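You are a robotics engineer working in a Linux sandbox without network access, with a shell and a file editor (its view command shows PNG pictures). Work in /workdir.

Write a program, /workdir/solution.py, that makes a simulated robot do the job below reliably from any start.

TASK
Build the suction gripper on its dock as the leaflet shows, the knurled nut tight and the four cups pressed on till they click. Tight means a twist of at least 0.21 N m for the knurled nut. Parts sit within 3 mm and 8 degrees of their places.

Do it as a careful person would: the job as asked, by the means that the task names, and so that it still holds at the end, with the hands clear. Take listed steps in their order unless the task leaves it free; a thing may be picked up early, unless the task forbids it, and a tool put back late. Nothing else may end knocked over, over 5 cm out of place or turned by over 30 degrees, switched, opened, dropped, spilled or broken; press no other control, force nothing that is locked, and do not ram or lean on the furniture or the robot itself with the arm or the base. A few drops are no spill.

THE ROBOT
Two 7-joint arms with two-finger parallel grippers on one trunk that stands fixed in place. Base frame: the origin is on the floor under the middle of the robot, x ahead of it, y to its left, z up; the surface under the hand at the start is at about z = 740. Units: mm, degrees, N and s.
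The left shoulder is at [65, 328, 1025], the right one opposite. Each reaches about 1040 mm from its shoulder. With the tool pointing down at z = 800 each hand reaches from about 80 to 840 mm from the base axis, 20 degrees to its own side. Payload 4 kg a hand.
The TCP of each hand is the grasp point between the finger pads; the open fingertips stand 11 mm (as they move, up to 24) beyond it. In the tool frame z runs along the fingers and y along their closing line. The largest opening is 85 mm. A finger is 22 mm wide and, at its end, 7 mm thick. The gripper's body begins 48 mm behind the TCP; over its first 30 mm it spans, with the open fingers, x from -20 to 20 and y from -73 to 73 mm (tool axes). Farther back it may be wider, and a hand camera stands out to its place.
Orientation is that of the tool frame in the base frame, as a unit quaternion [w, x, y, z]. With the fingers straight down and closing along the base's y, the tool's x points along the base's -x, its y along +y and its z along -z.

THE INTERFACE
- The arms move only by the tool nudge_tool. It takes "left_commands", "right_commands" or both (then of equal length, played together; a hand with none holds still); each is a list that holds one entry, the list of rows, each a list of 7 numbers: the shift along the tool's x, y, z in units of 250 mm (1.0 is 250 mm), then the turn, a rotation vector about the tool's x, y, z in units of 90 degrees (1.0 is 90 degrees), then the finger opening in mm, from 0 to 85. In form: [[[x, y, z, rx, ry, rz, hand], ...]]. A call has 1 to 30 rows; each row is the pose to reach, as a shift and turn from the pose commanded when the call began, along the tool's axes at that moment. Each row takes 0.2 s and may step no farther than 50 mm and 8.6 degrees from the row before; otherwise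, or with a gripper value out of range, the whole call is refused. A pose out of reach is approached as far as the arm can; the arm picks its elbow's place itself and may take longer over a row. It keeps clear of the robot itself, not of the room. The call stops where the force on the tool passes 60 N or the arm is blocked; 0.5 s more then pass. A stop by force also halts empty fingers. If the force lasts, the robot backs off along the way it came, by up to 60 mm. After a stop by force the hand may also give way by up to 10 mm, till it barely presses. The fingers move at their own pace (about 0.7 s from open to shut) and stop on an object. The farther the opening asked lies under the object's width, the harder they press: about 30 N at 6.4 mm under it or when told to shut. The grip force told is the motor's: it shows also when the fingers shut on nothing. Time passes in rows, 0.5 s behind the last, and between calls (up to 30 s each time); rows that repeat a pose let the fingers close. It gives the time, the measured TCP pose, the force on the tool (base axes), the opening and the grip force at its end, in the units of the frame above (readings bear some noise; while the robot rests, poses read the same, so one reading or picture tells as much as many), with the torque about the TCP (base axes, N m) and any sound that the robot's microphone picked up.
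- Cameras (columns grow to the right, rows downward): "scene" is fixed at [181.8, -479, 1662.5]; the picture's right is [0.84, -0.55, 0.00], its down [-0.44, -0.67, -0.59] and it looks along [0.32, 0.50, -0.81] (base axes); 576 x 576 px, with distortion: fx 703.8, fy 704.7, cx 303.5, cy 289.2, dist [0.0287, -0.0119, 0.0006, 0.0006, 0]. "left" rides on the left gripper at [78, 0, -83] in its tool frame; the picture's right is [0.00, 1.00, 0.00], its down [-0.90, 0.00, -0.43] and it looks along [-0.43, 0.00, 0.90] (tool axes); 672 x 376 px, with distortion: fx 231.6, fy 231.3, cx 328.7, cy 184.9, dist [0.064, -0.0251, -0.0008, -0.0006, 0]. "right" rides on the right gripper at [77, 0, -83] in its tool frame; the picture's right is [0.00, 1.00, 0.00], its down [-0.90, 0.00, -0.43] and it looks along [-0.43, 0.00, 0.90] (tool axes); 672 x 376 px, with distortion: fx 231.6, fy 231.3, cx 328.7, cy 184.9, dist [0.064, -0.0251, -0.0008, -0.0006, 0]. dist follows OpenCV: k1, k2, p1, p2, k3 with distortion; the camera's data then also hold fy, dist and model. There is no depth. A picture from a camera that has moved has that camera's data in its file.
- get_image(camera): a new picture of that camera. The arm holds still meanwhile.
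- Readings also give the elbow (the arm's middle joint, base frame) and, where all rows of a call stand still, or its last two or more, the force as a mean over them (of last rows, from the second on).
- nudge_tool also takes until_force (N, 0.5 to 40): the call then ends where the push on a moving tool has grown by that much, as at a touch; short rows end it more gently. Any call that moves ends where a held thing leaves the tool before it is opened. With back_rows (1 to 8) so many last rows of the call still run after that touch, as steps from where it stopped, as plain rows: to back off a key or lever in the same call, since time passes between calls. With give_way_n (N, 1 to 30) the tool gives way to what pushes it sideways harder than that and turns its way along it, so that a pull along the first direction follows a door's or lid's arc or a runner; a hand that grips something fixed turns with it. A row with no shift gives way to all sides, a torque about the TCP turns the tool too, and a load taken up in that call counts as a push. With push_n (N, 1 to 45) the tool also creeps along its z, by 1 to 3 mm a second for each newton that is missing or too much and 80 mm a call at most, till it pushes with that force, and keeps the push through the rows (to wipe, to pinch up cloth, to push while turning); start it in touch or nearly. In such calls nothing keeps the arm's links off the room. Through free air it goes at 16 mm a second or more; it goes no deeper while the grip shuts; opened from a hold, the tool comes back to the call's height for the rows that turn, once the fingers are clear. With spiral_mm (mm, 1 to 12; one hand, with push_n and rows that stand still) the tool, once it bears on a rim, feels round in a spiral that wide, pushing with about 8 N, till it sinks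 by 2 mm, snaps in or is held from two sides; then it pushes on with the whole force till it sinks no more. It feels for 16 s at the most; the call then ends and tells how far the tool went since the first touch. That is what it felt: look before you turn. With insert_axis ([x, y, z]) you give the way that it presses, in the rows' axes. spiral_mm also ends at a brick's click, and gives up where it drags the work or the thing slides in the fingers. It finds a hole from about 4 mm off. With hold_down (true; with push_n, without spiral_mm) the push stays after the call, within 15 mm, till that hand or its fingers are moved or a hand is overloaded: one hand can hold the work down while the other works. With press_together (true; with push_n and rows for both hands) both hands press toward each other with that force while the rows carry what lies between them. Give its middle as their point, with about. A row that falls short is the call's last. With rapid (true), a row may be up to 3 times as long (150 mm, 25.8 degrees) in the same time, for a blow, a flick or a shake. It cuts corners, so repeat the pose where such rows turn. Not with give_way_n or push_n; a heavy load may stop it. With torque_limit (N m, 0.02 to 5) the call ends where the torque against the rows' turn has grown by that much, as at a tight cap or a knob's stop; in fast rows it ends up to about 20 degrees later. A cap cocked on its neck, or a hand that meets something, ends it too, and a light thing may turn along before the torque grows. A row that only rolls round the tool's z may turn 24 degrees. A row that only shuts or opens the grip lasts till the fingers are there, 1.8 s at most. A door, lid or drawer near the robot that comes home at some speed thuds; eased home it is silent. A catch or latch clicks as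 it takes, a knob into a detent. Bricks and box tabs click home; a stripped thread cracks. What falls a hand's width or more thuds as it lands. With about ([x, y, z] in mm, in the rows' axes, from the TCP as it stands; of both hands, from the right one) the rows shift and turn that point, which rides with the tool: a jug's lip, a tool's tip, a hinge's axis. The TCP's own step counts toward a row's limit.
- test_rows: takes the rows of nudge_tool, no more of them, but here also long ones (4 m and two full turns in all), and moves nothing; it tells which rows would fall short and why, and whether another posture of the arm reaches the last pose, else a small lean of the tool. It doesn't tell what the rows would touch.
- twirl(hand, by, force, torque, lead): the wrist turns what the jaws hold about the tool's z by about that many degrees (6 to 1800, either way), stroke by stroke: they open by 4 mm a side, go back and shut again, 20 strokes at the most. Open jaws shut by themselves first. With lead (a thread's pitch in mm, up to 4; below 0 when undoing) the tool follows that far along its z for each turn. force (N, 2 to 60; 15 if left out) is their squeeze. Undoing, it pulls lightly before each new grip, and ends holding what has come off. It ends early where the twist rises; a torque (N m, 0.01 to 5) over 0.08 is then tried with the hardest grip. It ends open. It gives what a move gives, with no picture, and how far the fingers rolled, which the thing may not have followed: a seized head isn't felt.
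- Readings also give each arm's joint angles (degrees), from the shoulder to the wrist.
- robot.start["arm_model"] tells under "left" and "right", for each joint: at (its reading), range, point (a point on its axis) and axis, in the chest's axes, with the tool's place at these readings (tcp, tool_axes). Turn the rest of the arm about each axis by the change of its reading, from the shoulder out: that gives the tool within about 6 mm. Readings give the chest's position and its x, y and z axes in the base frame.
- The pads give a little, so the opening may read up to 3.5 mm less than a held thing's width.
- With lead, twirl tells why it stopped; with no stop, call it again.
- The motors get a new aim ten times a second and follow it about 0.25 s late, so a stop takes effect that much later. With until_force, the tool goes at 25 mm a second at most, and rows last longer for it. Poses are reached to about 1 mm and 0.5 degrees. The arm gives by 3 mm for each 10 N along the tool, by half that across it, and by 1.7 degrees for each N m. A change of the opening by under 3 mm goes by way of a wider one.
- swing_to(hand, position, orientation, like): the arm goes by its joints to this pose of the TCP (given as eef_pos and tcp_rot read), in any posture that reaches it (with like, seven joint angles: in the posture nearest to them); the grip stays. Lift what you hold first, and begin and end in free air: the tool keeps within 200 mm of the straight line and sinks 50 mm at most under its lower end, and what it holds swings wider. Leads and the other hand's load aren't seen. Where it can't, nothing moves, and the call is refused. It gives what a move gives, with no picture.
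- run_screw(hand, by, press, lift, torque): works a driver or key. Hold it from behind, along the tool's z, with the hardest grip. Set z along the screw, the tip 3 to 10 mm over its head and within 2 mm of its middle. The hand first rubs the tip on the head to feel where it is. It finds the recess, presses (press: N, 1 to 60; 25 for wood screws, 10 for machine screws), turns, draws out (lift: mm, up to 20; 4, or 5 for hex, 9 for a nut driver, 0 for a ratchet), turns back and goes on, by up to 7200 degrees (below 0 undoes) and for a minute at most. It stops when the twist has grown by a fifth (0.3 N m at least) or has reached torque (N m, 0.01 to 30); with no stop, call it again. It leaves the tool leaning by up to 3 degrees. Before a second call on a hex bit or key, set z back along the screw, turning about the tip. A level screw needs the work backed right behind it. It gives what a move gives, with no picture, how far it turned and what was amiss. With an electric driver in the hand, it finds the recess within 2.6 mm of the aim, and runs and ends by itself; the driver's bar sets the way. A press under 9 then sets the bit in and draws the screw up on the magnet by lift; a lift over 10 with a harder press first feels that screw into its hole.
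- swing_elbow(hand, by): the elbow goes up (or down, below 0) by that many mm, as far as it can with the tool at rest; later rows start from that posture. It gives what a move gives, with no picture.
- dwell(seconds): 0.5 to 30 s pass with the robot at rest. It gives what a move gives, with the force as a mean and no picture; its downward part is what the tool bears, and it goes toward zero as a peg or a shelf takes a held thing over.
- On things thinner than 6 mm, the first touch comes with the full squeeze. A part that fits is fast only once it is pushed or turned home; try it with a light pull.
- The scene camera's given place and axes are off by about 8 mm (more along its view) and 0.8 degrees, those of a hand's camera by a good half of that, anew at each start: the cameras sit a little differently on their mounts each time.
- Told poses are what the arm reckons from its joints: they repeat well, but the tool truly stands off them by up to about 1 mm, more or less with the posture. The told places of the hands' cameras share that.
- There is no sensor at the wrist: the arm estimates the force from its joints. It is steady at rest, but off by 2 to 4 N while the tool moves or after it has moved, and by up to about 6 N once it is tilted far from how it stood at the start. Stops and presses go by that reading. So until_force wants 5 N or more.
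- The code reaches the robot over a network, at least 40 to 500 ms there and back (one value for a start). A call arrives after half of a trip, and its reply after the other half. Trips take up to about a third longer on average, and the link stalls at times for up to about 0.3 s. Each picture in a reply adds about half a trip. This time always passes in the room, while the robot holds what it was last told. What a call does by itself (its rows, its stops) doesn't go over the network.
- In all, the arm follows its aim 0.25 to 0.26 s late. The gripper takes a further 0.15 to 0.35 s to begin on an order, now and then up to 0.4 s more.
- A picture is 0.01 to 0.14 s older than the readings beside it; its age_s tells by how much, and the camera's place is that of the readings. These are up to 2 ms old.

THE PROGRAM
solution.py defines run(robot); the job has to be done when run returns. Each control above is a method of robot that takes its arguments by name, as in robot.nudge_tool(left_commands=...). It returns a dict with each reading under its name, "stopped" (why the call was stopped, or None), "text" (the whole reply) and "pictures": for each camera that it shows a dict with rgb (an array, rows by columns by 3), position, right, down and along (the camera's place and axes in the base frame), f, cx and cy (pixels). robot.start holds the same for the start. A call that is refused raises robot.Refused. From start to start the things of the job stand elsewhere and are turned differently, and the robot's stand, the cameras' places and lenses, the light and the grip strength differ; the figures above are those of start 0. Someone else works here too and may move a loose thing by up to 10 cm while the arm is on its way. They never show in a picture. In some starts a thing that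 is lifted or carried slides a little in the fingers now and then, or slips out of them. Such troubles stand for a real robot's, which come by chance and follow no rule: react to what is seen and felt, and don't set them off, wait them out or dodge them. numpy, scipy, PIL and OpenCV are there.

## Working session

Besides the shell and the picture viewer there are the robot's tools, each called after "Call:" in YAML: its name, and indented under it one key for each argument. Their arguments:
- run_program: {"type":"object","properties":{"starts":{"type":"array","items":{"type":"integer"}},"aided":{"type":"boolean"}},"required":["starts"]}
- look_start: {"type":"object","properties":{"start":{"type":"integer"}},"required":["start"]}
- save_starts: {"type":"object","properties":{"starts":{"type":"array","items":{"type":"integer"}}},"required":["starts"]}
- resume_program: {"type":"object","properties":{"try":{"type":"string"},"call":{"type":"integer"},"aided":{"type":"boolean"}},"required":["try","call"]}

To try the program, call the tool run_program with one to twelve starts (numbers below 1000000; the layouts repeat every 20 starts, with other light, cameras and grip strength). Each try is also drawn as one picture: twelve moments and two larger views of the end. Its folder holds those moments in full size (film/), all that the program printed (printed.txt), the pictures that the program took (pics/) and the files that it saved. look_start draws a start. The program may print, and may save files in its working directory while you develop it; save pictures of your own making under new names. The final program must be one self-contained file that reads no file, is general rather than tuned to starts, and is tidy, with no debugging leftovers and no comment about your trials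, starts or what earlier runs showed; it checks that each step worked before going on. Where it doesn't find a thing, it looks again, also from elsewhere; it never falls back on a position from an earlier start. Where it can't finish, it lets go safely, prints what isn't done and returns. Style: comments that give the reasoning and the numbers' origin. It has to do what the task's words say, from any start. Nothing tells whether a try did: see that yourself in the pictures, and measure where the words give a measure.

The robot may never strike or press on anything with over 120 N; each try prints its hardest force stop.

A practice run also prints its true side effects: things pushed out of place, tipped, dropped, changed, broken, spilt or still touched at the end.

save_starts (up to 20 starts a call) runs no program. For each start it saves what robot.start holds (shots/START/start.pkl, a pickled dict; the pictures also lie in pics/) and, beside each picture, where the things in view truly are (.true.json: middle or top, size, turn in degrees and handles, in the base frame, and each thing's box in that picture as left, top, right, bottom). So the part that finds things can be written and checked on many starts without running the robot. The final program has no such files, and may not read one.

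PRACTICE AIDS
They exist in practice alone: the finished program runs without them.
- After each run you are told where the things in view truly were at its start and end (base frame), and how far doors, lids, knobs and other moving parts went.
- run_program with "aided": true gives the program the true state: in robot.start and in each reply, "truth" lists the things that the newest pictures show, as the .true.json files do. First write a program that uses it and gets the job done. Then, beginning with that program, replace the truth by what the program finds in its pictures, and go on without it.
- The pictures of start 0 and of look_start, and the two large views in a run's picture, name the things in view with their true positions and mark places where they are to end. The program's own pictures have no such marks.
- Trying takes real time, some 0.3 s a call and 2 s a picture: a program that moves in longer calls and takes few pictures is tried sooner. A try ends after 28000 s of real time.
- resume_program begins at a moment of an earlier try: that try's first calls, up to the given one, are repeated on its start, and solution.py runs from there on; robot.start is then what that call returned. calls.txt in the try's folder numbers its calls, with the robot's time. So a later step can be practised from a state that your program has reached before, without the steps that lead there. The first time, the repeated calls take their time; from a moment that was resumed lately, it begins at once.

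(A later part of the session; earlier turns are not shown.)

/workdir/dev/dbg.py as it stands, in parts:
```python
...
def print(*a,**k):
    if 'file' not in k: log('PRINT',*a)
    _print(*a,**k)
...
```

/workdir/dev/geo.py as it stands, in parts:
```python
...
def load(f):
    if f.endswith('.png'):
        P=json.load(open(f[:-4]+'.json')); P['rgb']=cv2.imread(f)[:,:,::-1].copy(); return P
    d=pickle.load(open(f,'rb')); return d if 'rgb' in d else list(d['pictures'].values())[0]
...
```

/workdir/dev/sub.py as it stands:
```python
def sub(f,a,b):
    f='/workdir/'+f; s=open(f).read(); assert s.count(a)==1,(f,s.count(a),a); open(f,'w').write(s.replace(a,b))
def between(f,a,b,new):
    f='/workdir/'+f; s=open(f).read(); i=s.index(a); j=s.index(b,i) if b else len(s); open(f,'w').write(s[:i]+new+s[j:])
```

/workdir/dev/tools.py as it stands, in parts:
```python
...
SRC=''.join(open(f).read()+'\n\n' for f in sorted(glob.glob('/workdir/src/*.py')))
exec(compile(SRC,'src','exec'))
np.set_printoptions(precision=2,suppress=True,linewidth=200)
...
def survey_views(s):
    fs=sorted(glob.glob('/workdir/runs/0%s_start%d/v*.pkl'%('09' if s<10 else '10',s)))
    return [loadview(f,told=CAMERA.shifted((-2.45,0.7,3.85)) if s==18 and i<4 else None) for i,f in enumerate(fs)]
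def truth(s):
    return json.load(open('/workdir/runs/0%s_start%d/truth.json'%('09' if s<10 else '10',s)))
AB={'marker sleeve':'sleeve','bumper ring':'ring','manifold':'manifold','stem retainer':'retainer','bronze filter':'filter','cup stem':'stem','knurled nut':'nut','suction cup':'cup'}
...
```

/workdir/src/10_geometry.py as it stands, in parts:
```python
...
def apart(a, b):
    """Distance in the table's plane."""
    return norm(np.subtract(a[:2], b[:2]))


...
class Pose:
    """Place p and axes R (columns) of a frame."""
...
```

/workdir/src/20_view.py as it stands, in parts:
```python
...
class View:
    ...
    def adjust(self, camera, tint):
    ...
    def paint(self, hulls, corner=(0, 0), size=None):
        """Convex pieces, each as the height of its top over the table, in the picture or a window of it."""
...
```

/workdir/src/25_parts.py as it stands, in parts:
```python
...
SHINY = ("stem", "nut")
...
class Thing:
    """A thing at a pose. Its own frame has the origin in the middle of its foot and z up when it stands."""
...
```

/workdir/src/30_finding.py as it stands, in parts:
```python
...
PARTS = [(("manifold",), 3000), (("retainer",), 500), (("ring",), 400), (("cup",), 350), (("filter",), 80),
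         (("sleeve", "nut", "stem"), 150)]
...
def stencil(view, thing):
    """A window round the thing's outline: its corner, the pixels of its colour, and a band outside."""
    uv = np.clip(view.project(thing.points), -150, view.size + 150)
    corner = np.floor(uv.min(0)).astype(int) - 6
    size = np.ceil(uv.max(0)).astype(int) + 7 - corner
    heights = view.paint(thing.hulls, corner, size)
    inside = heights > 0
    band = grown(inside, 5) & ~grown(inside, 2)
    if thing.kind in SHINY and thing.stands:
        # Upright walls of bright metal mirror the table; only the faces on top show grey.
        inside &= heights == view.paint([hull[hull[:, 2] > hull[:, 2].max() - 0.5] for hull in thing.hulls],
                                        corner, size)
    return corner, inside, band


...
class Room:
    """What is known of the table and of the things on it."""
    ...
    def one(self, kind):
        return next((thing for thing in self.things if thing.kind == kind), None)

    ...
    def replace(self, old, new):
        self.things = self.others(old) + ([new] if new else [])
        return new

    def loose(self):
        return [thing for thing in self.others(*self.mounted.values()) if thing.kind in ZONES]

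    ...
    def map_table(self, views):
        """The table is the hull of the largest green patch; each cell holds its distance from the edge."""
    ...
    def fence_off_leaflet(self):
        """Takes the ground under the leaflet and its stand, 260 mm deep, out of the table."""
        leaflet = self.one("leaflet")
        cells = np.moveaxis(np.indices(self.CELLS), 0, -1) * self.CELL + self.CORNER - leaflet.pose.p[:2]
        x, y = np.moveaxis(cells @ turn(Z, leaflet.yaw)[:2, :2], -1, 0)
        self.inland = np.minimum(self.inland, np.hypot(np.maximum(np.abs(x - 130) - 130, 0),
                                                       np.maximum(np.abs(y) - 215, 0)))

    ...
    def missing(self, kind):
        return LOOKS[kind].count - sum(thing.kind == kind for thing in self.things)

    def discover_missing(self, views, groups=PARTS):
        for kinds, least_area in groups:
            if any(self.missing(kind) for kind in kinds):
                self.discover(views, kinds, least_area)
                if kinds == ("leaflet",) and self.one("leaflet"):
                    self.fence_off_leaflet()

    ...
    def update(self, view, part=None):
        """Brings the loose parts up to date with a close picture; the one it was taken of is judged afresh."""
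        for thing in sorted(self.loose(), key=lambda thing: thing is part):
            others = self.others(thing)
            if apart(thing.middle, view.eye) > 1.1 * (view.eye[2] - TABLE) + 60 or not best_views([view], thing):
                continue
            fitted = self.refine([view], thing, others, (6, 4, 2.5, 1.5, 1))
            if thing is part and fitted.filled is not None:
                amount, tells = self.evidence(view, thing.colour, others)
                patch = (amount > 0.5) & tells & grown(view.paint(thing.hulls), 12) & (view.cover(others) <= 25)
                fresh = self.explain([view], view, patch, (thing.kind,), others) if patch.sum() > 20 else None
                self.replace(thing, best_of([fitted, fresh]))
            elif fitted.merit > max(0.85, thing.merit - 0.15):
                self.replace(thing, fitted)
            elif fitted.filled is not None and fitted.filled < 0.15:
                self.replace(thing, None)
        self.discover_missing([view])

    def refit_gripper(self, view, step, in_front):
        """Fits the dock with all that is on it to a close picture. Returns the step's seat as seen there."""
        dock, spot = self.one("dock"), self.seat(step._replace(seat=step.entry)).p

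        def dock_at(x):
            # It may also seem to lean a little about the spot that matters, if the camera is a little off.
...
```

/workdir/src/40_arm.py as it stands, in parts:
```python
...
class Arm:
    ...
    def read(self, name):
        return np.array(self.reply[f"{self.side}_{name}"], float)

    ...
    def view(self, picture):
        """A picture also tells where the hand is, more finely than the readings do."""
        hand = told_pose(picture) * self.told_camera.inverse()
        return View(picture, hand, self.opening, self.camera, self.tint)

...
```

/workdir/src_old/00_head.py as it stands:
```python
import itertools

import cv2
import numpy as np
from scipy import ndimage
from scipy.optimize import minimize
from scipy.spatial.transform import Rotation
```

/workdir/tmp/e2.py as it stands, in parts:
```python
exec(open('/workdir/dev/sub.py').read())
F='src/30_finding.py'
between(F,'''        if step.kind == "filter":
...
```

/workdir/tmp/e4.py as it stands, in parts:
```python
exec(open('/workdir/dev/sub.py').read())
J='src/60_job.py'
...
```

```bash
cd /workdir && paste tmp/a.txt tmp/b.txt | expand -t 48
```

```text
015_start6 -157                                 015_start6 -157 
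  v1 a527 none                                    v1 a527 stem e4.6 y-151 t100 f0.63 m0.91
  v4 a418 none                                    v4 a418 stem e1.8 y-149 t102 f0.68 m1.08
  v9 a503 none                                    v9 a503 stem e0.4 y-157 t104 f0.72 m1.16
  v10 a420 nut e9.8 y112 t90 f0.55 m1.12          v10 a420 nut e8.7 y91 t90 f0.69 m1.13
  v13 a388 stem e5.8 y20 t102 f0.89 m1.36         v13 a388 stem e4.5 y-155 t103 f0.75 m1.15
  v29 a548 none                                   v29 a548 stem e3.2 y-152 t97 f0.72 m0.95
  v33 a339 stem e6.3 y20 t102 f0.84 m1.25         v33 a339 stem e4.4 y29 t102 f0.94 m1.30
  v34 a507 none                                   v34 a507 stem e3.4 y-152 t97 f0.67 m0.91
  v35 a331 stem e7.7 y24 t101 f0.63 m1.11         v35 a331 stem e0.8 y-155 t103 f0.78 m1.23
  v40 a425 stem e0.6 y-157 t106 f0.51 m0.86       v40 a425 stem e0.5 y-157 t106 f0.78 m1.13
  v43 a559 stem e0.8 y-155 t103 f0.55 m1.02       v43 a559 stem e0.8 y-155 t103 f0.80 m1.27
  v44 a415 nut e9.7 y105 t90 f0.47 m0.85          v44 a415 stem e1.4 y-147 t104 f0.70 m1.03
013_start5 -90                                  013_start5 -90 
  v8 a709 stem e1.9 y-86 t103 f0.64 m1.05         v8 a709 stem e1.8 y-86 t104 f0.73 m1.13
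  v9 a707 nut e10.9 y-3 t90 f0.62 m1.11           v9 a707 stem e1.5 y-88 t102 f0.79 m1.21
  v10 a629 stem e5.0 y90 t104 f0.74 m1.12         v10 a629 stem e0.7 y-90 t101 f0.88 m1.24
  v11 a401 nut e7.1 y0 t0 f0.82 m1.16             v11 a401 stem e2.1 y-97 t104 f0.93 m1.21
  v13 a634 stem e1.7 y-100 t101 f0.75 m1.09       v13 a634 stem e1.7 y-100 t101 f0.91 m1.25
  v14 a636 stem e3.5 y-105 t105 f0.75 m1.07       v14 a636 stem e3.5 y-105 t105 f0.90 m1.22
  v19 a340 stem e10.0 y-99 t102 f0.74 m0.96       v19 a340 stem e11.2 y-92 t102 f0.90 m1.21
012_start4 None                                 012_start4 None 
  v6 a593 nut e9.8 y91 t90 f0.62 m1.19            v6 a593 stem e0.4 y0 t103 f0.78 m1.18
  v7 a676 stem e1.7 y1 t102 f0.59 m0.95           v7 a676 stem e1.7 y1 t102 f0.72 m1.08
  v50 a591 stem e1.2 y-2 t108 f0.71 m1.07         v50 a591 stem e1.2 y-2 t108 f0.92 m1.27
```

```bash
cd /workdir && ls -t dev | head -40; cat dev/dry.py | head -40
```

```text
lying.py
h7.py
inhand.py
odd.sh
dbg.py
tools.py
h3.py
h6.py
h5.py
sub.py
h4.py
lg.sh
h2.py
h1.py
dry.py
p8.py
p7.py
p5.py
p6.py
p4.py
show.py
p3.py
p2.py
p1.py
s1.py
t3.py
t2.py
t1.py
build.sh
dims.py
geo.py
e4.py
lib0.py
e3.py
e2.py
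mont.py
e1.py
exec(open('/workdir/dev/tools.py').read())
cal=pickle.load(open('/workdir/tmp/cal.pkl','rb'))
class Fake: pass
def setup(s):
    vs=survey_views(s)
    for v in vs: c=cal[s,v.side]; v.adjust(Pose(c[0],c[1]),c[2])
    R=Room(); R.map_table(vs); R.things=[Thing(k,Pose(p,r)) for k,p,r in pickle.load(open('/workdir/tmp/all%d.pkl'%s,'rb'))]
    if R.one('leaflet'): R.fence_off_leaflet()
    d=R.one('dock'); R.replace(d,Thing('dock',Pose(d.pose.p,turn(Z,wrap(d.yaw,90)))))
    for t in truth(s):   # true places and postures where known
        k=AB[t['name']]; c=np.array(t['centre']); o=min((u for u in R.things if u.kind==k),key=lambda u:apart(u.middle,c))
        if apart(o.middle,c)>15: o=min((u for u in R.things if u.kind==k),key=lambda u:R.from_edge(u.middle))
        tilt=min(LOOKS[k].tilts,key=lambda a:abs(a-t['tilt'])); lev=t['foot_top_z'][0] if tilt in(0,180) else 740
        R.replace(o,Thing(k,resting(SHAPES[k],c,tipped(o.yaw,tilt),lev)))
    rb=Fake(); rb.start=pickle.load(open('/workdir/shots/%d/start.pkl'%s,'rb')); arms=[Arm(rb,x) for x in('left','right')]
    for a in arms: a.pose=a.park
    return R,arms
def show(plan):
    k=plan.pick; y,l=yaw_and_lean(k.hand); y2,l2=yaw_and_lean(plan.put); e=Thing(k.part.kind,plan.put*k.hold.part)
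    return '%s %s %s t%.0f c%.1f/%.1f y%.0f l%.0f w%.0f tip%.1f -> %s y%.0f l%.0f'%(k.arm.side[0],k.part.kind,k.part.middle[:2].round(),k.part.pose.tilt,k.cost,plan.cost,wrap(y),l,k.hold.width,k.hold.part.local(fingertips(k.hold.width)*Z)[2],'+%.1f'%(e.foot-740-plan.step.seat) if plan.step else '%s t%.0f +%.1f'%(e.middle[:2].round(),e.pose.tilt,e.foot-740),wrap(y2),l2)
if __name__=='__main__':
  for s in map(int,sys.argv[2:]):
    R,arms=setup(s); P=Planner(R,arms); print('start',s); t00=time.time()
    for step in STEPS:
        for n in range(14):
            t0=time.time(); plan=P.next_move(step)
            if not plan: print('  NO PLAN',step,[(t.middle.round(),t.pose.tilt) for t in R.loose() if t.kind==step.kind]); break
            if sys.argv[1]=='v' or not plan.step or plan.pick.cost>3.3: print('  ',show(plan),'%.1fs'%(time.time()-t0),flush=True)
            for a in arms: a.pose=a.park
            plan.pick.arm.pose=plan.put.shifted(80*Z); R.replace(plan.pick.part,None)
            if plan.step: R.mount(step); break
            e=Thing(plan.pick.part.kind,plan.put*plan.pick.hold.part); R.things.append(Thing(e.kind,resting(e.solid,e.middle,tipped(heading(e.pose.axis) if e.lies else e.yaw,e.pose.tilt),740)))
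    print('   t=%.0f'%(time.time()-t00))
```

```bash
cd /workdir && cat > tmp/e5.py <<'E'
exec(open('/workdir/dev/sub.py').read())
F='src/30_finding.py'
between(F,'''    if thing.kind in SHINY and thing.stands:''','''    return corner, inside, band''','''    if thing.kind in SHINY:
        # Steep walls of bright metal mirror the table. Grey are only the faces on top, or a strip along it.
        hulls = ([thing.pose(hull * [0.6, 0.6, 1]) for hull in thing.solid.hulls] if thing.lies else
                 [hull[hull[:, 2] > hull[:, 2].max() - 0.5] for hull in thing.hulls])
        grey = view.paint(hulls, corner, size)
        inside = grey > 0 if thing.lies else inside & (grey == heights)
''')
sub(F,'''        for thing in sorted(self.loose(), key=lambda thing: thing is part):
''','''        unseen = []
        for thing in sorted(self.loose(), key=lambda thing: thing is part):
''')
sub(F,'''                self.replace(thing, None)
        self.discover_missing([view])
''','''                self.replace(thing, None)
                unseen.append(thing)
        self.discover_missing([view])
        # A side glance can miss a part, so it is kept in mind as an obstacle unless it has turned up elsewhere.
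        for thing in unseen:
            if thing is not part and self.missing(thing.kind) > (part is not None and part.kind == thing.kind):
                self.things.append(thing)
''')
E
python3 tmp/e5.py; cat > dev/reg.py <<'E'
exec(open('/workdir/dev/tools.py').read().replace("exec(compile(SRC","SRC=SRC.replace('[0.6, 0.6, 1]','[%s, %s, 1]'%(sys.argv[1],sys.argv[1])); exec(compile(SRC"))
cal=pickle.load(open('/workdir/tmp/cal.pkl','rb'))
for s in range(20):
    vs=survey_views(s)
    for v in vs: c=cal[s,v.side]; v.adjust(Pose(c[0],c[1]),c[2])
    R=Room(); R.map_table(vs); R.things=[Thing(k,Pose(p,r)) for k,p,r in pickle.load(open('/workdir/tmp/all%d.pkl'%s,'rb')) if k not in('sleeve','nut','stem')]
    if R.one('leaflet'): R.fence_off_leaflet()
    R.discover_missing(vs,PARTS[-1:]); out=[]
    for t in truth(s):
        k=AB[t['name']]; c=np.array(t['centre'])
        if k in('sleeve','nut','stem'):
            o=min((u for u in R.things if u.kind==k),key=lambda u:apart(u.middle,c),default=None)
            if o is None or apart(o.middle,c)>5 or abs(o.pose.tilt-t['tilt'])>20: out.append('%s t%d %s'%(k,t['tilt'],o and 'e%.0f t%.0f m%.2f'%(apart(o.middle,c),o.pose.tilt,o.merit)))
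    if out: print(s,out,flush=True)
E
export OMP_NUM_THREADS=1; time (python3 dev/reg.py 1 > tmp/a.txt 2>&1 & python3 dev/reg.py 0.6 > tmp/b.txt 2>&1; wait); cat tmp/a.txt; echo; cat tmp/b.txt
```

```text
4 ['stem t103 e261 t0 m1.18', 'nut t0 e8 t0 m1.06']
6 ['stem t103 e103 t0 m1.22']
9 ['stem t0 e6 t0 m1.15']
10 ['stem t0 e157 t0 m1.24']
19 ['stem t0 e263 t0 m1.15']

4 ['nut t0 e4 t90 m1.08']
9 ['stem t0 e6 t0 m1.15']
16 ['nut t0 e11 t90 m0.85']
19 ['stem t0 e263 t0 m1.15']
real	1m47.549s
user	3m19.107s
sys	0m0.897s
```

```bash
cd /workdir && ls && wc -l src/*.py && cat dev/build.sh && cat src/00_head.py src/10_geometry.py src/15_hand.py
```

```text
dev
pics
runs
shots
solution.py
src
src_old
start0
tmp
   11 src/00_head.py
  203 src/10_geometry.py
   29 src/15_hand.py
  199 src/20_view.py
   90 src/25_parts.py
  412 src/30_finding.py
  181 src/40_arm.py
  305 src/50_planning.py
  481 src/60_job.py
 1911 total
#!/bin/bash
# build.sh [extra dev files]: concatenates src/*.py (and extras) into solution.py
cd /workdir; python3 - "$@" <<'P'
import glob,sys
parts=[open(f).read().strip('\n') for f in sorted(glob.glob('src/*.py'))+sys.argv[1:]]
open('solution.py','w').write('\n\n\n'.join(parts)+'\n')
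compile(open('solution.py').read(),'solution.py','exec')
P
import contextlib
import copy
import itertools
from collections import Counter, namedtuple
from functools import cache, cached_property

import cv2
import numpy as np
from scipy import ndimage
from scipy.spatial.transform import Rotation

# ---------------------------------------------------------------- geometry

X, Y, Z = np.eye(3)


def turn_by(vector):
    """The rotation by a vector in degrees."""
    return cv2.Rodrigues(np.radians(np.asarray(vector, float)))[0]


def turn(axis, degrees):
    return turn_by(degrees * axis)


def turn_between(a, b):
    """Rotation vector in degrees, in a's axes, that takes the axes a to the axes b."""
    return np.degrees(cv2.Rodrigues(a.T @ b)[0].ravel())


def norm(v):
    return float(np.linalg.norm(v))


def unit(v):
    v = np.asarray(v, float)
    return v / np.maximum(np.linalg.norm(v, axis=-1, keepdims=True), 1e-9)


def heading(v):
    return float(np.degrees(np.arctan2(v[1], v[0])))


def towards(degrees):
    return np.array([np.cos(np.radians(degrees)), np.sin(np.radians(degrees)), 0.0])


def wrap(degrees, period=360.0):
    return (degrees + period / 2) % period - period / 2


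def apart(a, b):
    """Distance in the table's plane."""
    return norm(np.subtract(a[:2], b[:2]))


def at_height(p, z):
    return np.array([p[0], p[1], z], float)


class Pose:
    """Place p and axes R (columns) of a frame."""

    def __init__(self, p, R=np.eye(3)):
        self.p, self.R = np.array(p, float), np.array(R, float)

    def __call__(self, points):
        return np.asarray(points, float) @ self.R.T + self.p

    def __mul__(self, other):
        return Pose(self(other.p), self.R @ other.R)

    def local(self, points):
        return (np.asarray(points, float) - self.p) @ self.R

    def inverse(self):
        return Pose(-self.p @ self.R, self.R.T)

    def shifted(self, by):
        return Pose(self.p + by, self.R)

    @property
    def axis(self):
        return self.R[:, 2]

    @property
    def yaw(self):
        return heading(self.R[:, 0])

    @property
    def tilt(self):
        return float(np.degrees(np.arccos(np.clip(self.R[2, 2], -1, 1))))


def segment_points(a, b, step):
    a, b = np.asarray(a, float), np.asarray(b, float)
    n = max(1, int(norm(b - a) / step))
    return a + np.outer((np.arange(n) + 0.5) / n, b - a), np.tile(unit(b - a), (n, 1))


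class Lathe:
    """A turned body about a line along z; outer and bore are lists of (z, radius)."""

    def __init__(self, outer, bore=(), at=(0, 0), hollow=False):
        self.outer, self.bore = np.array(outer, float), np.array(bore, float).reshape(-1, 2)
        self.at, self.hollow = at_height(at, 0), hollow

    def inside(self, points, grow=0.0):
        r = np.hypot(points[..., 0] - self.at[0], points[..., 1] - self.at[1])
        z = points[..., 2]
        found = (z > self.outer[0, 0] - grow) & (z < self.outer[-1, 0] + grow)
        found &= r < np.interp(z, *self.outer.T) + grow
        if len(self.bore):
            found &= r > np.interp(z, *self.bore.T, left=-99) - grow
        return found

    def rings(self, profile, step):
        for z, r in profile:
            a = np.linspace(0, 2 * np.pi, max(12, int(2 * np.pi * r / step)), endpoint=False)
            yield (self.at + np.c_[r * np.cos(a), r * np.sin(a), np.full_like(a, z)],
                   np.c_[-np.sin(a), np.cos(a), np.zeros_like(a)])

    def edges(self, eye, step):
        """Points and tangents of the rims, and of the lines where the walls turn from the eye."""
        yield from self.rings(np.vstack([self.outer, self.bore]), step)
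        eye = eye - self.at
        for (z0, r0), (z1, r1) in zip(self.outer, self.outer[1:]):
            if z1 - z0 > 1.5:
                c = (r0 + (r1 - r0) / (z1 - z0) * (eye[2] - z0)) / max(norm(eye[:2]), 1e-6)
                if abs(c) < 1:
                    for side in (-1, 1):
                        out = towards(heading(eye) + side * np.degrees(np.arccos(c)))
                        yield segment_points(self.at + r0 * out + z0 * Z, self.at + r1 * out + z1 * Z, step)

    def hulls(self):
        """Corner points of convex pieces that make up the body (its bore left out)."""
        rings = [p for p, _ in self.rings(self.outer, self.outer[:, 1].max() / 4)]
        return [np.vstack(pair) for pair in zip(rings, rings[1:])]

    def skin(self, step):
        """Points all over the outside."""
        ends = np.interp(self.outer[[0, -1], 0], *self.bore.T, left=0) if len(self.bore) else (0, 0)
        profile = np.vstack([(self.outer[0, 0], ends[0]), self.outer, (self.outer[-1, 0], ends[1])])
        dense = [np.linspace(a, b, 1 + int(norm(b - a) / step), endpoint=False)
                 for a, b in zip(profile, profile[1:])]
        return np.vstack([points for points, _ in self.rings(np.vstack(dense), step)])


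class Block:
    """A box between two corners."""

    def __init__(self, low, high, hollow=False):
        self.low, self.high, self.hollow = np.array(low, float), np.array(high, float), hollow
        self.corners = np.array(list(itertools.product(*zip(low, high))), float)

    def inside(self, points, grow=0.0):
        return np.all((points > self.low - grow) & (points < self.high + grow), axis=-1)

    def edges(self, eye, step):
        for a, b in itertools.combinations(self.corners, 2):
            if np.count_nonzero(a != b) == 1:
                yield segment_points(a, b, step)

    def hulls(self):
        return [self.corners]

    def skin(self, step):
        lines = [np.linspace(a, b, 2 + int((b - a) / step)) for a, b in zip(self.low, self.high)]
        points = np.stack(np.meshgrid(*lines), -1).reshape(-1, 3)
        return points[np.any((points == self.low) | (points == self.high), 1)]


class Solid:
    """A shape made of turned bodies and boxes, in its own frame. Hollow pieces are cut out of it."""

    def __init__(self, *pieces):
        self.pieces = pieces
        filled = [piece for piece in pieces if not piece.hollow]
        self.hulls = [hull for piece in filled for hull in piece.hulls()]
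        self.points = np.vstack(self.hulls)
        low, high = self.points.min(0), self.points.max(0)
        self.middle, self.height, self.span = (low + high) / 2, high[2], norm(high - low)
        self.skin = np.vstack([piece.skin(np.clip(self.span / 45, 3.5, 12)) for piece in filled])

    def inside(self, points, grow=0.0):
        found = np.zeros(points.shape[:-1], bool)
        for piece in self.pieces:
            if piece.hollow:
                found &= ~piece.inside(points, -grow)
            else:
                found |= piece.inside(points, grow)
        return found

    def hides(self, points, eye):
        """Which of the points the solid hides from the eye (all in the solid's frame)."""
        way = unit(eye - points)
        first = np.maximum(np.sum((self.middle - points) * way, 1) - self.span / 2, 0)
        steps = np.r_[0.5, 1.0, np.arange(1.6, self.span, max(1.5, self.span / 60))]
        along = first[:, None] + steps
        return self.inside(points[:, None] + along[..., None] * way[:, None], -0.12).any(1)

    def visible_edges(self, eye, step):
        points, tangents = map(np.vstack, zip(*(e for piece in self.pieces for e in piece.edges(eye, step))))
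        # A true edge has material on well under half of the ways round it.
        a = unit(np.cross(tangents, [0.31, 0.23, 0.92]))
        b = np.cross(tangents, a)
        angles = np.linspace(0, 2 * np.pi, 16, endpoint=False)[:, None, None]
        filled = self.inside(points + 0.3 * (np.cos(angles) * a + np.sin(angles) * b)).mean(0)
        keep = (filled > 0.05) & (filled < 0.9) & ~self.hides(points, eye)
        flat = np.abs(filled - 0.5) < 0.04
        if len(self.pieces) > 1:
            # Where two pieces lie flush there is no edge to see.
            keep &= ~(flat & (np.abs(tangents[:, 2]) < 0.01))
        return points[keep], tangents[keep]
# ---------------------------------------------------------------- the hand's shape

CAMERA = Pose((77, 0, -82.2), np.array([[0, -0.903, -0.4295], [1, 0, 0], [0, -0.4295, 0.903]]))


def fingertips(gap):
    """How far the tips stand beyond the TCP: 11 mm when open; they swing on 57.5 mm links."""
    return float(11 + np.sqrt(57.5 ** 2 - (min(gap, 85) / 2 - 5.5) ** 2) - 44)


def finger_boxes(gap):
    """The two fingers from the tips back to the knuckles, as boxes in the tool's frame."""
    half, tip = gap / 2, fingertips(gap)
    boxes = []
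    for wide, thick, back, front in ((11, 7.5, 38, 0), (9, 14, 38, 6), (19, 17, 62, 37), (15, 34, 80, 40)):
        boxes.append(((-wide, half, tip - back), (wide, half + thick, tip - front)))
        boxes.append(((-wide, -half - thick, tip - back), (wide, -half, tip - front)))
    return boxes


def hand_boxes(gap):
    """The whole hand: fingers, links, body, wrist, the box on its back and the two cameras."""
    near, far = max(56, gap / 2 + 20), max(68, gap / 2 + 32)
    return np.array(finger_boxes(gap) + [
        ((-15, gap / 2, -50), (15, near, -32)), ((-15, -near, -50), (15, -gap / 2, -32)),
        ((-20, -far, -104), (20, far, -48)), ((-38, -40, -190), (38, 40, -104)),
        ((-46, -46, -350), (46, 46, -190)), ((-57, -21, -122), (-29, 21, -84)),
        ((63, -25, -118), (92, 25, -84)), ((38, -25, -128), (101, 25, -98)),
        ((38, -46, -178), (85, 46, -135))], float)
```

```bash
cd /workdir && cat src/20_view.py src/25_parts.py
```

```text
# ---------------------------------------------------------------- pictures

EDGE_SLOPE = 10.0  # colour change per pixel that counts as half clear; the grain gives 2 to 5


def told_pose(picture):
    u, _, vt = np.linalg.svd(np.array([picture[k] for k in ("right", "down", "along")], float).T)
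    return Pose(picture["position"], u @ vt)


def tints(rgb):
    """Red over blue and green over both, as logarithms, which shadows leave as they are."""
    red, green, blue = np.moveaxis(np.log(cv2.GaussianBlur(np.float32(rgb), (0, 0), 1.0) + 4), -1, 0)
    return np.dstack([red - blue, green - (red + blue) / 2])


def ramp(value, zero, one):
    return np.clip((value - zero) / (one - zero), 0, 1)


class View:
    """One picture of a hand's camera. camera is its pose in the hand, tint the table's in that camera."""

    def __init__(self, picture, hand, gap, camera, tint):
        self.rgb = np.asarray(picture["rgb"])
        self.size = np.array(self.rgb.shape[1::-1])
        self.focal = np.array([picture["f"], picture.get("fy", picture["f"])], float)
        self.centre = np.array([picture["cx"], picture["cy"]], float)
        self.dist = np.array(picture.get("dist", np.zeros(5)), float)
        self.hand, self.gap = hand, gap
        self.smooth = cv2.GaussianBlur(np.float32(self.rgb), (0, 0), 0.7)
        self.adjust(camera, tint)

    def adjust(self, camera, tint):
        self.camera = self.hand * camera
        boxes = hand_boxes(self.gap)[:10].tolist() + [((-20, -74, -75), (20, 74, -48))]
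        self.hidden = grown(self.paint([self.hand(Block(*box).corners) for box in boxes]), 2)
        self.painted = {}
        self.ground = self.on_level(np.moveaxis(np.indices(self.size[::-1] // 4)[::-1], 0, -1) * 4 + 1.5, TABLE)
        # Against the green table, (warm, green) is (-0.74, 0) for the cups, (0.85, -0.39) for the
        # retainer, (0.78, -0.12) for the ring, (0.8, 0.08) for the filters, (0, -0.09) for anything grey.
        warm, green = np.moveaxis(tints(self.rgb) - np.float32(tint), -1, 0)
        hue, warmth = green / np.maximum(warm, 0.1), ramp(warm, 0.2, 0.55)
        plain = ramp(np.abs(warm), 0.25, 0.12)
        self.colours = {"blue": ramp(warm, -0.2, -0.5), "red": warmth * ramp(hue, -0.25, -0.35),
                        "orange": warmth * ramp(hue, -0.35, -0.25) * ramp(hue, -0.03, -0.09),
                        "bronze": warmth * ramp(hue, -0.11, -0.04),
                        "grey": plain * ramp(green, -0.02, -0.065),
                        "green": ramp(np.abs(warm), 0.15, 0.08) * ramp(green, -0.05, -0.02)}

    @property
    def eye(self):
        return self.camera.p

    def pixels(self, points):
        """Pixels of points that are given in the camera's frame."""
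        depth = np.maximum(points[..., 2], 1.0)
        x, y = points[..., 0] / depth, points[..., 1] / depth
        # The lens's formula folds back outside the picture, so it is held at the corners' value.
        r2 = np.minimum(x * x + y * y, 2.8)
        k1, k2, p1, p2, k3 = self.dist
        radial = 1 + r2 * (k1 + r2 * (k2 + r2 * k3))
        return np.stack([x * radial + 2 * p1 * x * y + p2 * (r2 + 2 * x * x),
                         y * radial + 2 * p2 * x * y + p1 * (r2 + 2 * y * y)], -1) * self.focal + self.centre

    def project(self, points):
        return self.pixels(self.camera.local(points))

    def on_level(self, uv, z):
        """Where the pixels' rays meet the height z."""
        uv = np.asarray(uv, float)
        xy = (uv - self.centre) / self.focal
        for _ in range(6):
            xy = xy + (uv - self.pixels(np.append(xy, np.ones_like(xy[..., :1]), -1) * 100)) / self.focal
        rays = np.append(xy, np.ones_like(xy[..., :1]), -1) @ self.camera.R.T
        return self.eye + rays * ((z - self.eye[2]) / np.minimum(rays[..., 2:], -0.02))

    def holds(self, uv, margin=2):
        return np.all((uv >= margin) & (uv <= self.size - 1 - margin), axis=-1)

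    def pixel_size(self, point):
        """Millimetres to a pixel there."""
        return max(self.camera.local(point)[2], 40) / self.focal[0]

    def paint(self, hulls, corner=(0, 0), size=None):
        """Convex pieces, each as the height of its top over the table, in the picture or a window of it."""
        image = np.zeros(tuple((self.size if size is None else size)[::-1]), np.uint8)
        uv = (np.clip(self.project(np.vstack(hulls)) - corner, -9000, 9000) * 16).astype(np.int32)
        outlines = np.split(uv, np.cumsum([len(hull) for hull in hulls])[:-1])
        tops = np.clip([hull[:, 2].max() - TABLE for hull in hulls], 1, 254)
        for i in np.argsort(tops):
            cv2.fillConvexPoly(image, cv2.convexHull(outlines[i]), int(tops[i]), shift=4)
        return image

    def cover(self, things):
        """For each pixel the height over the table up to which the things or the hand hide what is there."""
        cover = np.uint8(self.hidden) * 255
        for thing in things:
            if thing not in self.painted:
                self.painted[thing] = cv2.dilate(self.paint(thing.hulls), np.ones((3, 3), np.uint8))
            cover = np.maximum(cover, self.painted[thing])
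        return cover


def grown(mask, pixels):
    return cv2.dilate(np.uint8(mask), cv2.getStructuringElement(cv2.MORPH_ELLIPSE, (2 * pixels + 1,) * 2)) > 0


def window(image, corner, size, outside=0):
    return cv2.warpAffine(np.float32(image), np.float32([[1, 0, -corner[0]], [0, 1, -corner[1]]]),
                          (int(size[0]), int(size[1])), flags=cv2.INTER_NEAREST, borderValue=outside)


def sample(image, uv):
    """The image's values at pixels (rows by columns by 2), interpolated."""
    uv = np.clip(uv, -2000, 2000).astype(np.float32)
    return cv2.remap(image, uv[..., 0], uv[..., 1], cv2.INTER_LINEAR, borderMode=cv2.BORDER_REPLICATE)


# ---------------------------------------------------------------- fitting edges


def drawn_edges(view, solid, pose, cover):
    """Visible edge points of a solid (in its own frame), with their pixels and normals there."""
    step = max(0.8, 1.5 * view.pixel_size(pose(solid.middle)), solid.span / 110)
    points, tangents = solid.visible_edges(pose.local(view.eye), step)
    uv = view.project(pose(points))
    along = view.project(pose(points + 0.2 * tangents)) - uv
    keep = view.holds(uv, 4) & (view.camera.local(pose(points))[:, 2] > 20)
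    keep &= np.linalg.norm(along, axis=1) > 0.03 / step
    column, row = np.round(uv[keep]).astype(int).T
    keep[keep] = cover[row, column] < np.clip(pose(points[keep])[:, 2] - TABLE + 2, 1, 255)
    return points[keep], uv[keep], unit(along[keep] @ [[0, 1], [-1, 0]])


def nearest_edges(view, uv, normals, reach):
    """For each point the likeliest edge along its normal: how far off in pixels, and how clear."""
    t = np.arange(-np.ceil(reach) - 1, np.ceil(reach) + 1.1, 0.5)
    profile = sample(view.smooth, uv[:, None] + t[:, None] * normals[:, None])
    slope = np.linalg.norm(profile[:, 2:] - profile[:, :-2], axis=2)
    before, here, after = slope[:, :-2], slope[:, 1:-1], slope[:, 2:]
    clear = here ** 2 / (here ** 2 + EDGE_SLOPE ** 2) * ((here >= before) & (here > after))
    best = np.argmax(clear * np.exp(-0.5 * (1.5 * t[2:-2] / reach) ** 2), 1)
    pick = np.arange(len(uv)), best
    bend = np.minimum(before[pick] - 2 * here[pick] + after[pick], -1e-3)
    return t[2:-2][best] + np.clip(0.25 * (before[pick] - after[pick]) / bend, -0.3, 0.3), clear[pick]


def likeliest(targets, candidates, typical=None):
    """Of the candidates for x (see fit_edges), the one that lays the drawn edges on the steepest slopes."""
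    scores = np.zeros(len(candidates))
    for view, solid, place, cover in targets:
        points, _, normals = drawn_edges(view, solid, place(0 * candidates[0] if typical is None else typical), cover)
        if len(points):
            uv = np.array([view.project(place(x)(points)) for x in candidates])
            slopes = np.linalg.norm(sample(view.smooth, uv + 1.3 * normals) - sample(view.smooth, uv - 1.3 * normals), axis=2)
            scores += np.sum(slopes ** 2 / (slopes ** 2 + (2 * EDGE_SLOPE) ** 2), 1)
    return candidates[np.argmax(scores)]


def grid(*axes):
    return np.array(list(itertools.product(*axes)), float)


def fit_edges(targets, spread, reaches=(3, 2, 1.5, 1), mount=None, start=None):
    """Fits the edges of solids to those in the pictures, searching so many pixels round by round.

    A target is (view, solid, place, cover): place(x) is the solid's pose, cover what may hide it.
    mount(x), if given, is the camera's pose in the hand. x is expected within spread of start, or of 0.
    Returns x and the share of the drawn edges that the pictures bear out.
    """
    spread = np.asarray(spread, float)
    x = start = np.zeros(len(spread)) if start is None else start

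    def camera(view, x):
        return view.hand * mount(x) if mount else view.camera

    def misses(x):
        return np.concatenate([np.sum((view.pixels(camera(view, x).local(place(x)(points))) - goal) * normals, 1)
                               for view, place, points, goal, normals, _ in marks])

    for reach in reaches:
        marks = []
        for view, solid, place, cover in targets:
            view.camera = camera(view, x)
            points, uv, normals = drawn_edges(view, solid, place(x), cover)
            if len(points) >= 8:
                off, clear = nearest_edges(view, uv, normals, reach)
                marks.append((view, place, points, uv + off[:, None] * normals, normals, clear))
        if not marks:
            return x, 0.0
        clear, miss = np.concatenate([mark[-1] for mark in marks]), misses(x)
        slopes = np.stack([misses(x + step) - miss for step in np.diag(spread / 100)], 1) * 100 / spread
        for _ in range(6):
            weight = clear / (1 + (miss / (0.35 * reach)) ** 2)
            step = np.linalg.solve((slopes.T * weight) @ slopes + np.diag(1 / spread ** 2),
                                   (slopes.T * weight) @ miss + (x - start) / spread ** 2)
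            x, miss = x - step, miss - slopes @ step
    return x, float(np.mean(clear * (np.abs(miss) < 0.8)))
# ---------------------------------------------------------------- the things, measured in close pictures

TABLE = 740.0
PORTS = [52.0 * towards(a) for a in (0, 90, 180, 270)]


def cross_arms(half_width, inner, outer, height):
    return [Block((inner, -half_width, 0), (outer, half_width, height)),
            Block((-outer, -half_width, 0), (-inner, half_width, height)),
            Block((-half_width, inner, 0), (half_width, outer, height)),
            Block((-half_width, -outer, 0), (half_width, -inner, height))]


SHAPES = {
    "dock": Solid(Block((-55, -55, 0), (55, 55, 10)), Lathe([(10, 38), (22, 38)]),
                  Lathe([(22, 16), (86, 16), (88, 14)]), Block((-9.2, -9.2, 88), (9.2, 9.2, 100)),
                  Lathe([(100, 4.7), (162, 4.7)])),
    "board": Solid(Block((-135.5, -88, 0), (135.5, 88, 14)),
                   *[Lathe([(14, 2.5), (22, 2.5)], at=(x, 60.5)) for x in (-99, -33, 33, 99)],
                   *[Lathe([(2, 8.6), (14, 8.6)], at=(x, -4), hollow=True) for x in (-99, -33, 33, 99)]),
    "leaflet": Solid(Block((0, -215, 0), (2, 215, 305))),
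    "sleeve": Solid(Lathe([(0, 25), (46, 25)], [(0, 16.6), (46, 16.6)])),
    "ring": Solid(Lathe([(0, 27), (18.7, 27)], [(0, 16.7), (17.5, 16.7), (18.7, 18)])),
    "manifold": Solid(Lathe([(0, 21), (32, 21)]), *cross_arms(10.5, 15, 41, 31.4),
                      *[Lathe([(0, 15.2), (32, 15.2)], [(5, 8.7), (30, 8.7), (32, 10.6)], at) for at in PORTS],
                      Block((-9.7, -9.7, -1), (9.7, 9.7, 32), hollow=True)),
    "filter": Solid(Lathe([(0, 7), (1, 7.95), (17, 7.95), (18, 7)])),
    "stem": Solid(Lathe([(0, 6.4), (1.5, 7.9), (8, 7.9), (8, 11.6), (16, 11.6), (16, 6.9), (38, 6.9), (38, 4.5),
                         (48, 4.5), (50, 3.2)], [(0, 2.5), (50, 2.5)])),
    "retainer": Solid(Lathe([(0, 14.1), (17.5, 14.1)], [(0, 5.7), (17.5, 5.7)]), *cross_arms(7.9, 10, 42, 5),
                      *[Lathe([(0, 14.5), (5, 14.5)], [(0, 8.3), (5, 8.3)], at) for at in PORTS]),
    "nut": Solid(Lathe([(0, 15.5), (14.6, 15.5)], [(0, 5.3), (14.6, 5.3)])),
    "cup": Solid(Lathe([(0, 10.6), (14, 10.6), (17, 18), (21, 12.5), (24.8, 18.2), (29, 12.5), (35.5, 20.5)],
                       [(0, 4.2), (30.5, 4.2), (35.5, 20)])),
}

# Colour, how many there are, and the tilts at which one can rest: those of its outline's straight sides.
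Look = namedtuple("Look", "colour count tilts")
LOOKS = {
    "board": Look("grey", 1, (0,)), "dock": Look("grey", 1, (0,)), "leaflet": Look("grey", 1, (34,)),
    "sleeve": Look("grey", 1, (0, 90)), "ring": Look("orange", 1, (0, 90)), "manifold": Look("grey", 1, (0,)),
    "filter": Look("bronze", 4, (0, 90)), "stem": Look("grey", 4, (0, 102.5)), "retainer": Look("red", 1, (0,)),
    "nut": Look("grey", 1, (0, 90)), "cup": Look("blue", 4, (0, 66.5, 82.3, 180)),
}
ROUND = ("sleeve", "ring", "filter", "stem", "nut", "cup")
SHINY = ("stem", "nut")
EITHER_WAY_UP = ("sleeve", "ring", "filter", "nut")

# The leaflet's steps in their order: the part, its port (None: the dock's middle), the height of its foot
# over the table once it is home, and the height of what it has to find (the rod's tip, a port, a barb).
Step = namedtuple("Step", "kind port seat entry")
STEPS = [Step("sleeve", None, 22, 162), Step("ring", None, 68, 162), Step("manifold", None, 88, 162),
         *[Step("filter", port, 92, 120) for port in range(4)],
         *[Step("stem", port, 111.5, 120) for port in range(4)],
         Step("retainer", None, 128, 162), Step("nut", None, 145.7, 162),
         *[Step("cup", port, 150, 162) for port in range(4)]]


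def seat_of(step, dock, twist):
    """Where a step's part belongs; twist is the manifold's turn on the dock's square, in degrees."""
    return dock * Pose(0 * Z, turn(Z, twist)) * Pose(at_height(0 * Z if step.port is None else PORTS[step.port],
                                                               step.seat))


class Thing:
    """A thing at a pose. Its own frame has the origin in the middle of its foot and z up when it stands."""

    def __init__(self, kind, pose):
        self.kind, self.pose, self.solid, self.colour = kind, pose, SHAPES[kind], LOOKS[kind].colour
        self.middle = pose(self.solid.middle)
        self.hulls = [pose(hull) for hull in self.solid.hulls]
        self.points = np.vstack(self.hulls)
        self.foot, self.top = self.points[:, 2].min(), self.points[:, 2].max()
        self.stands = pose.tilt < 20
        self.lies = 20 <= pose.tilt < 160
        self.yaw = heading(pose.axis) if self.lies else pose.yaw
        self.filled, self.merit = None, 0.0  # how well the pictures bore it out: see Room.refine

    @cached_property
    def skin(self):
        return self.pose(self.solid.skin)


def resting(solid, middle, R, level):
    """The pose with these axes in which the solid rests on the level with its middle over the point."""
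    return Pose(at_height(middle[:2] - (R @ solid.middle)[:2], level - (solid.points @ R[2]).min()), R)


def tipped(yaw, tilt):
    return turn(Z, yaw) @ turn(Y, tilt)
```

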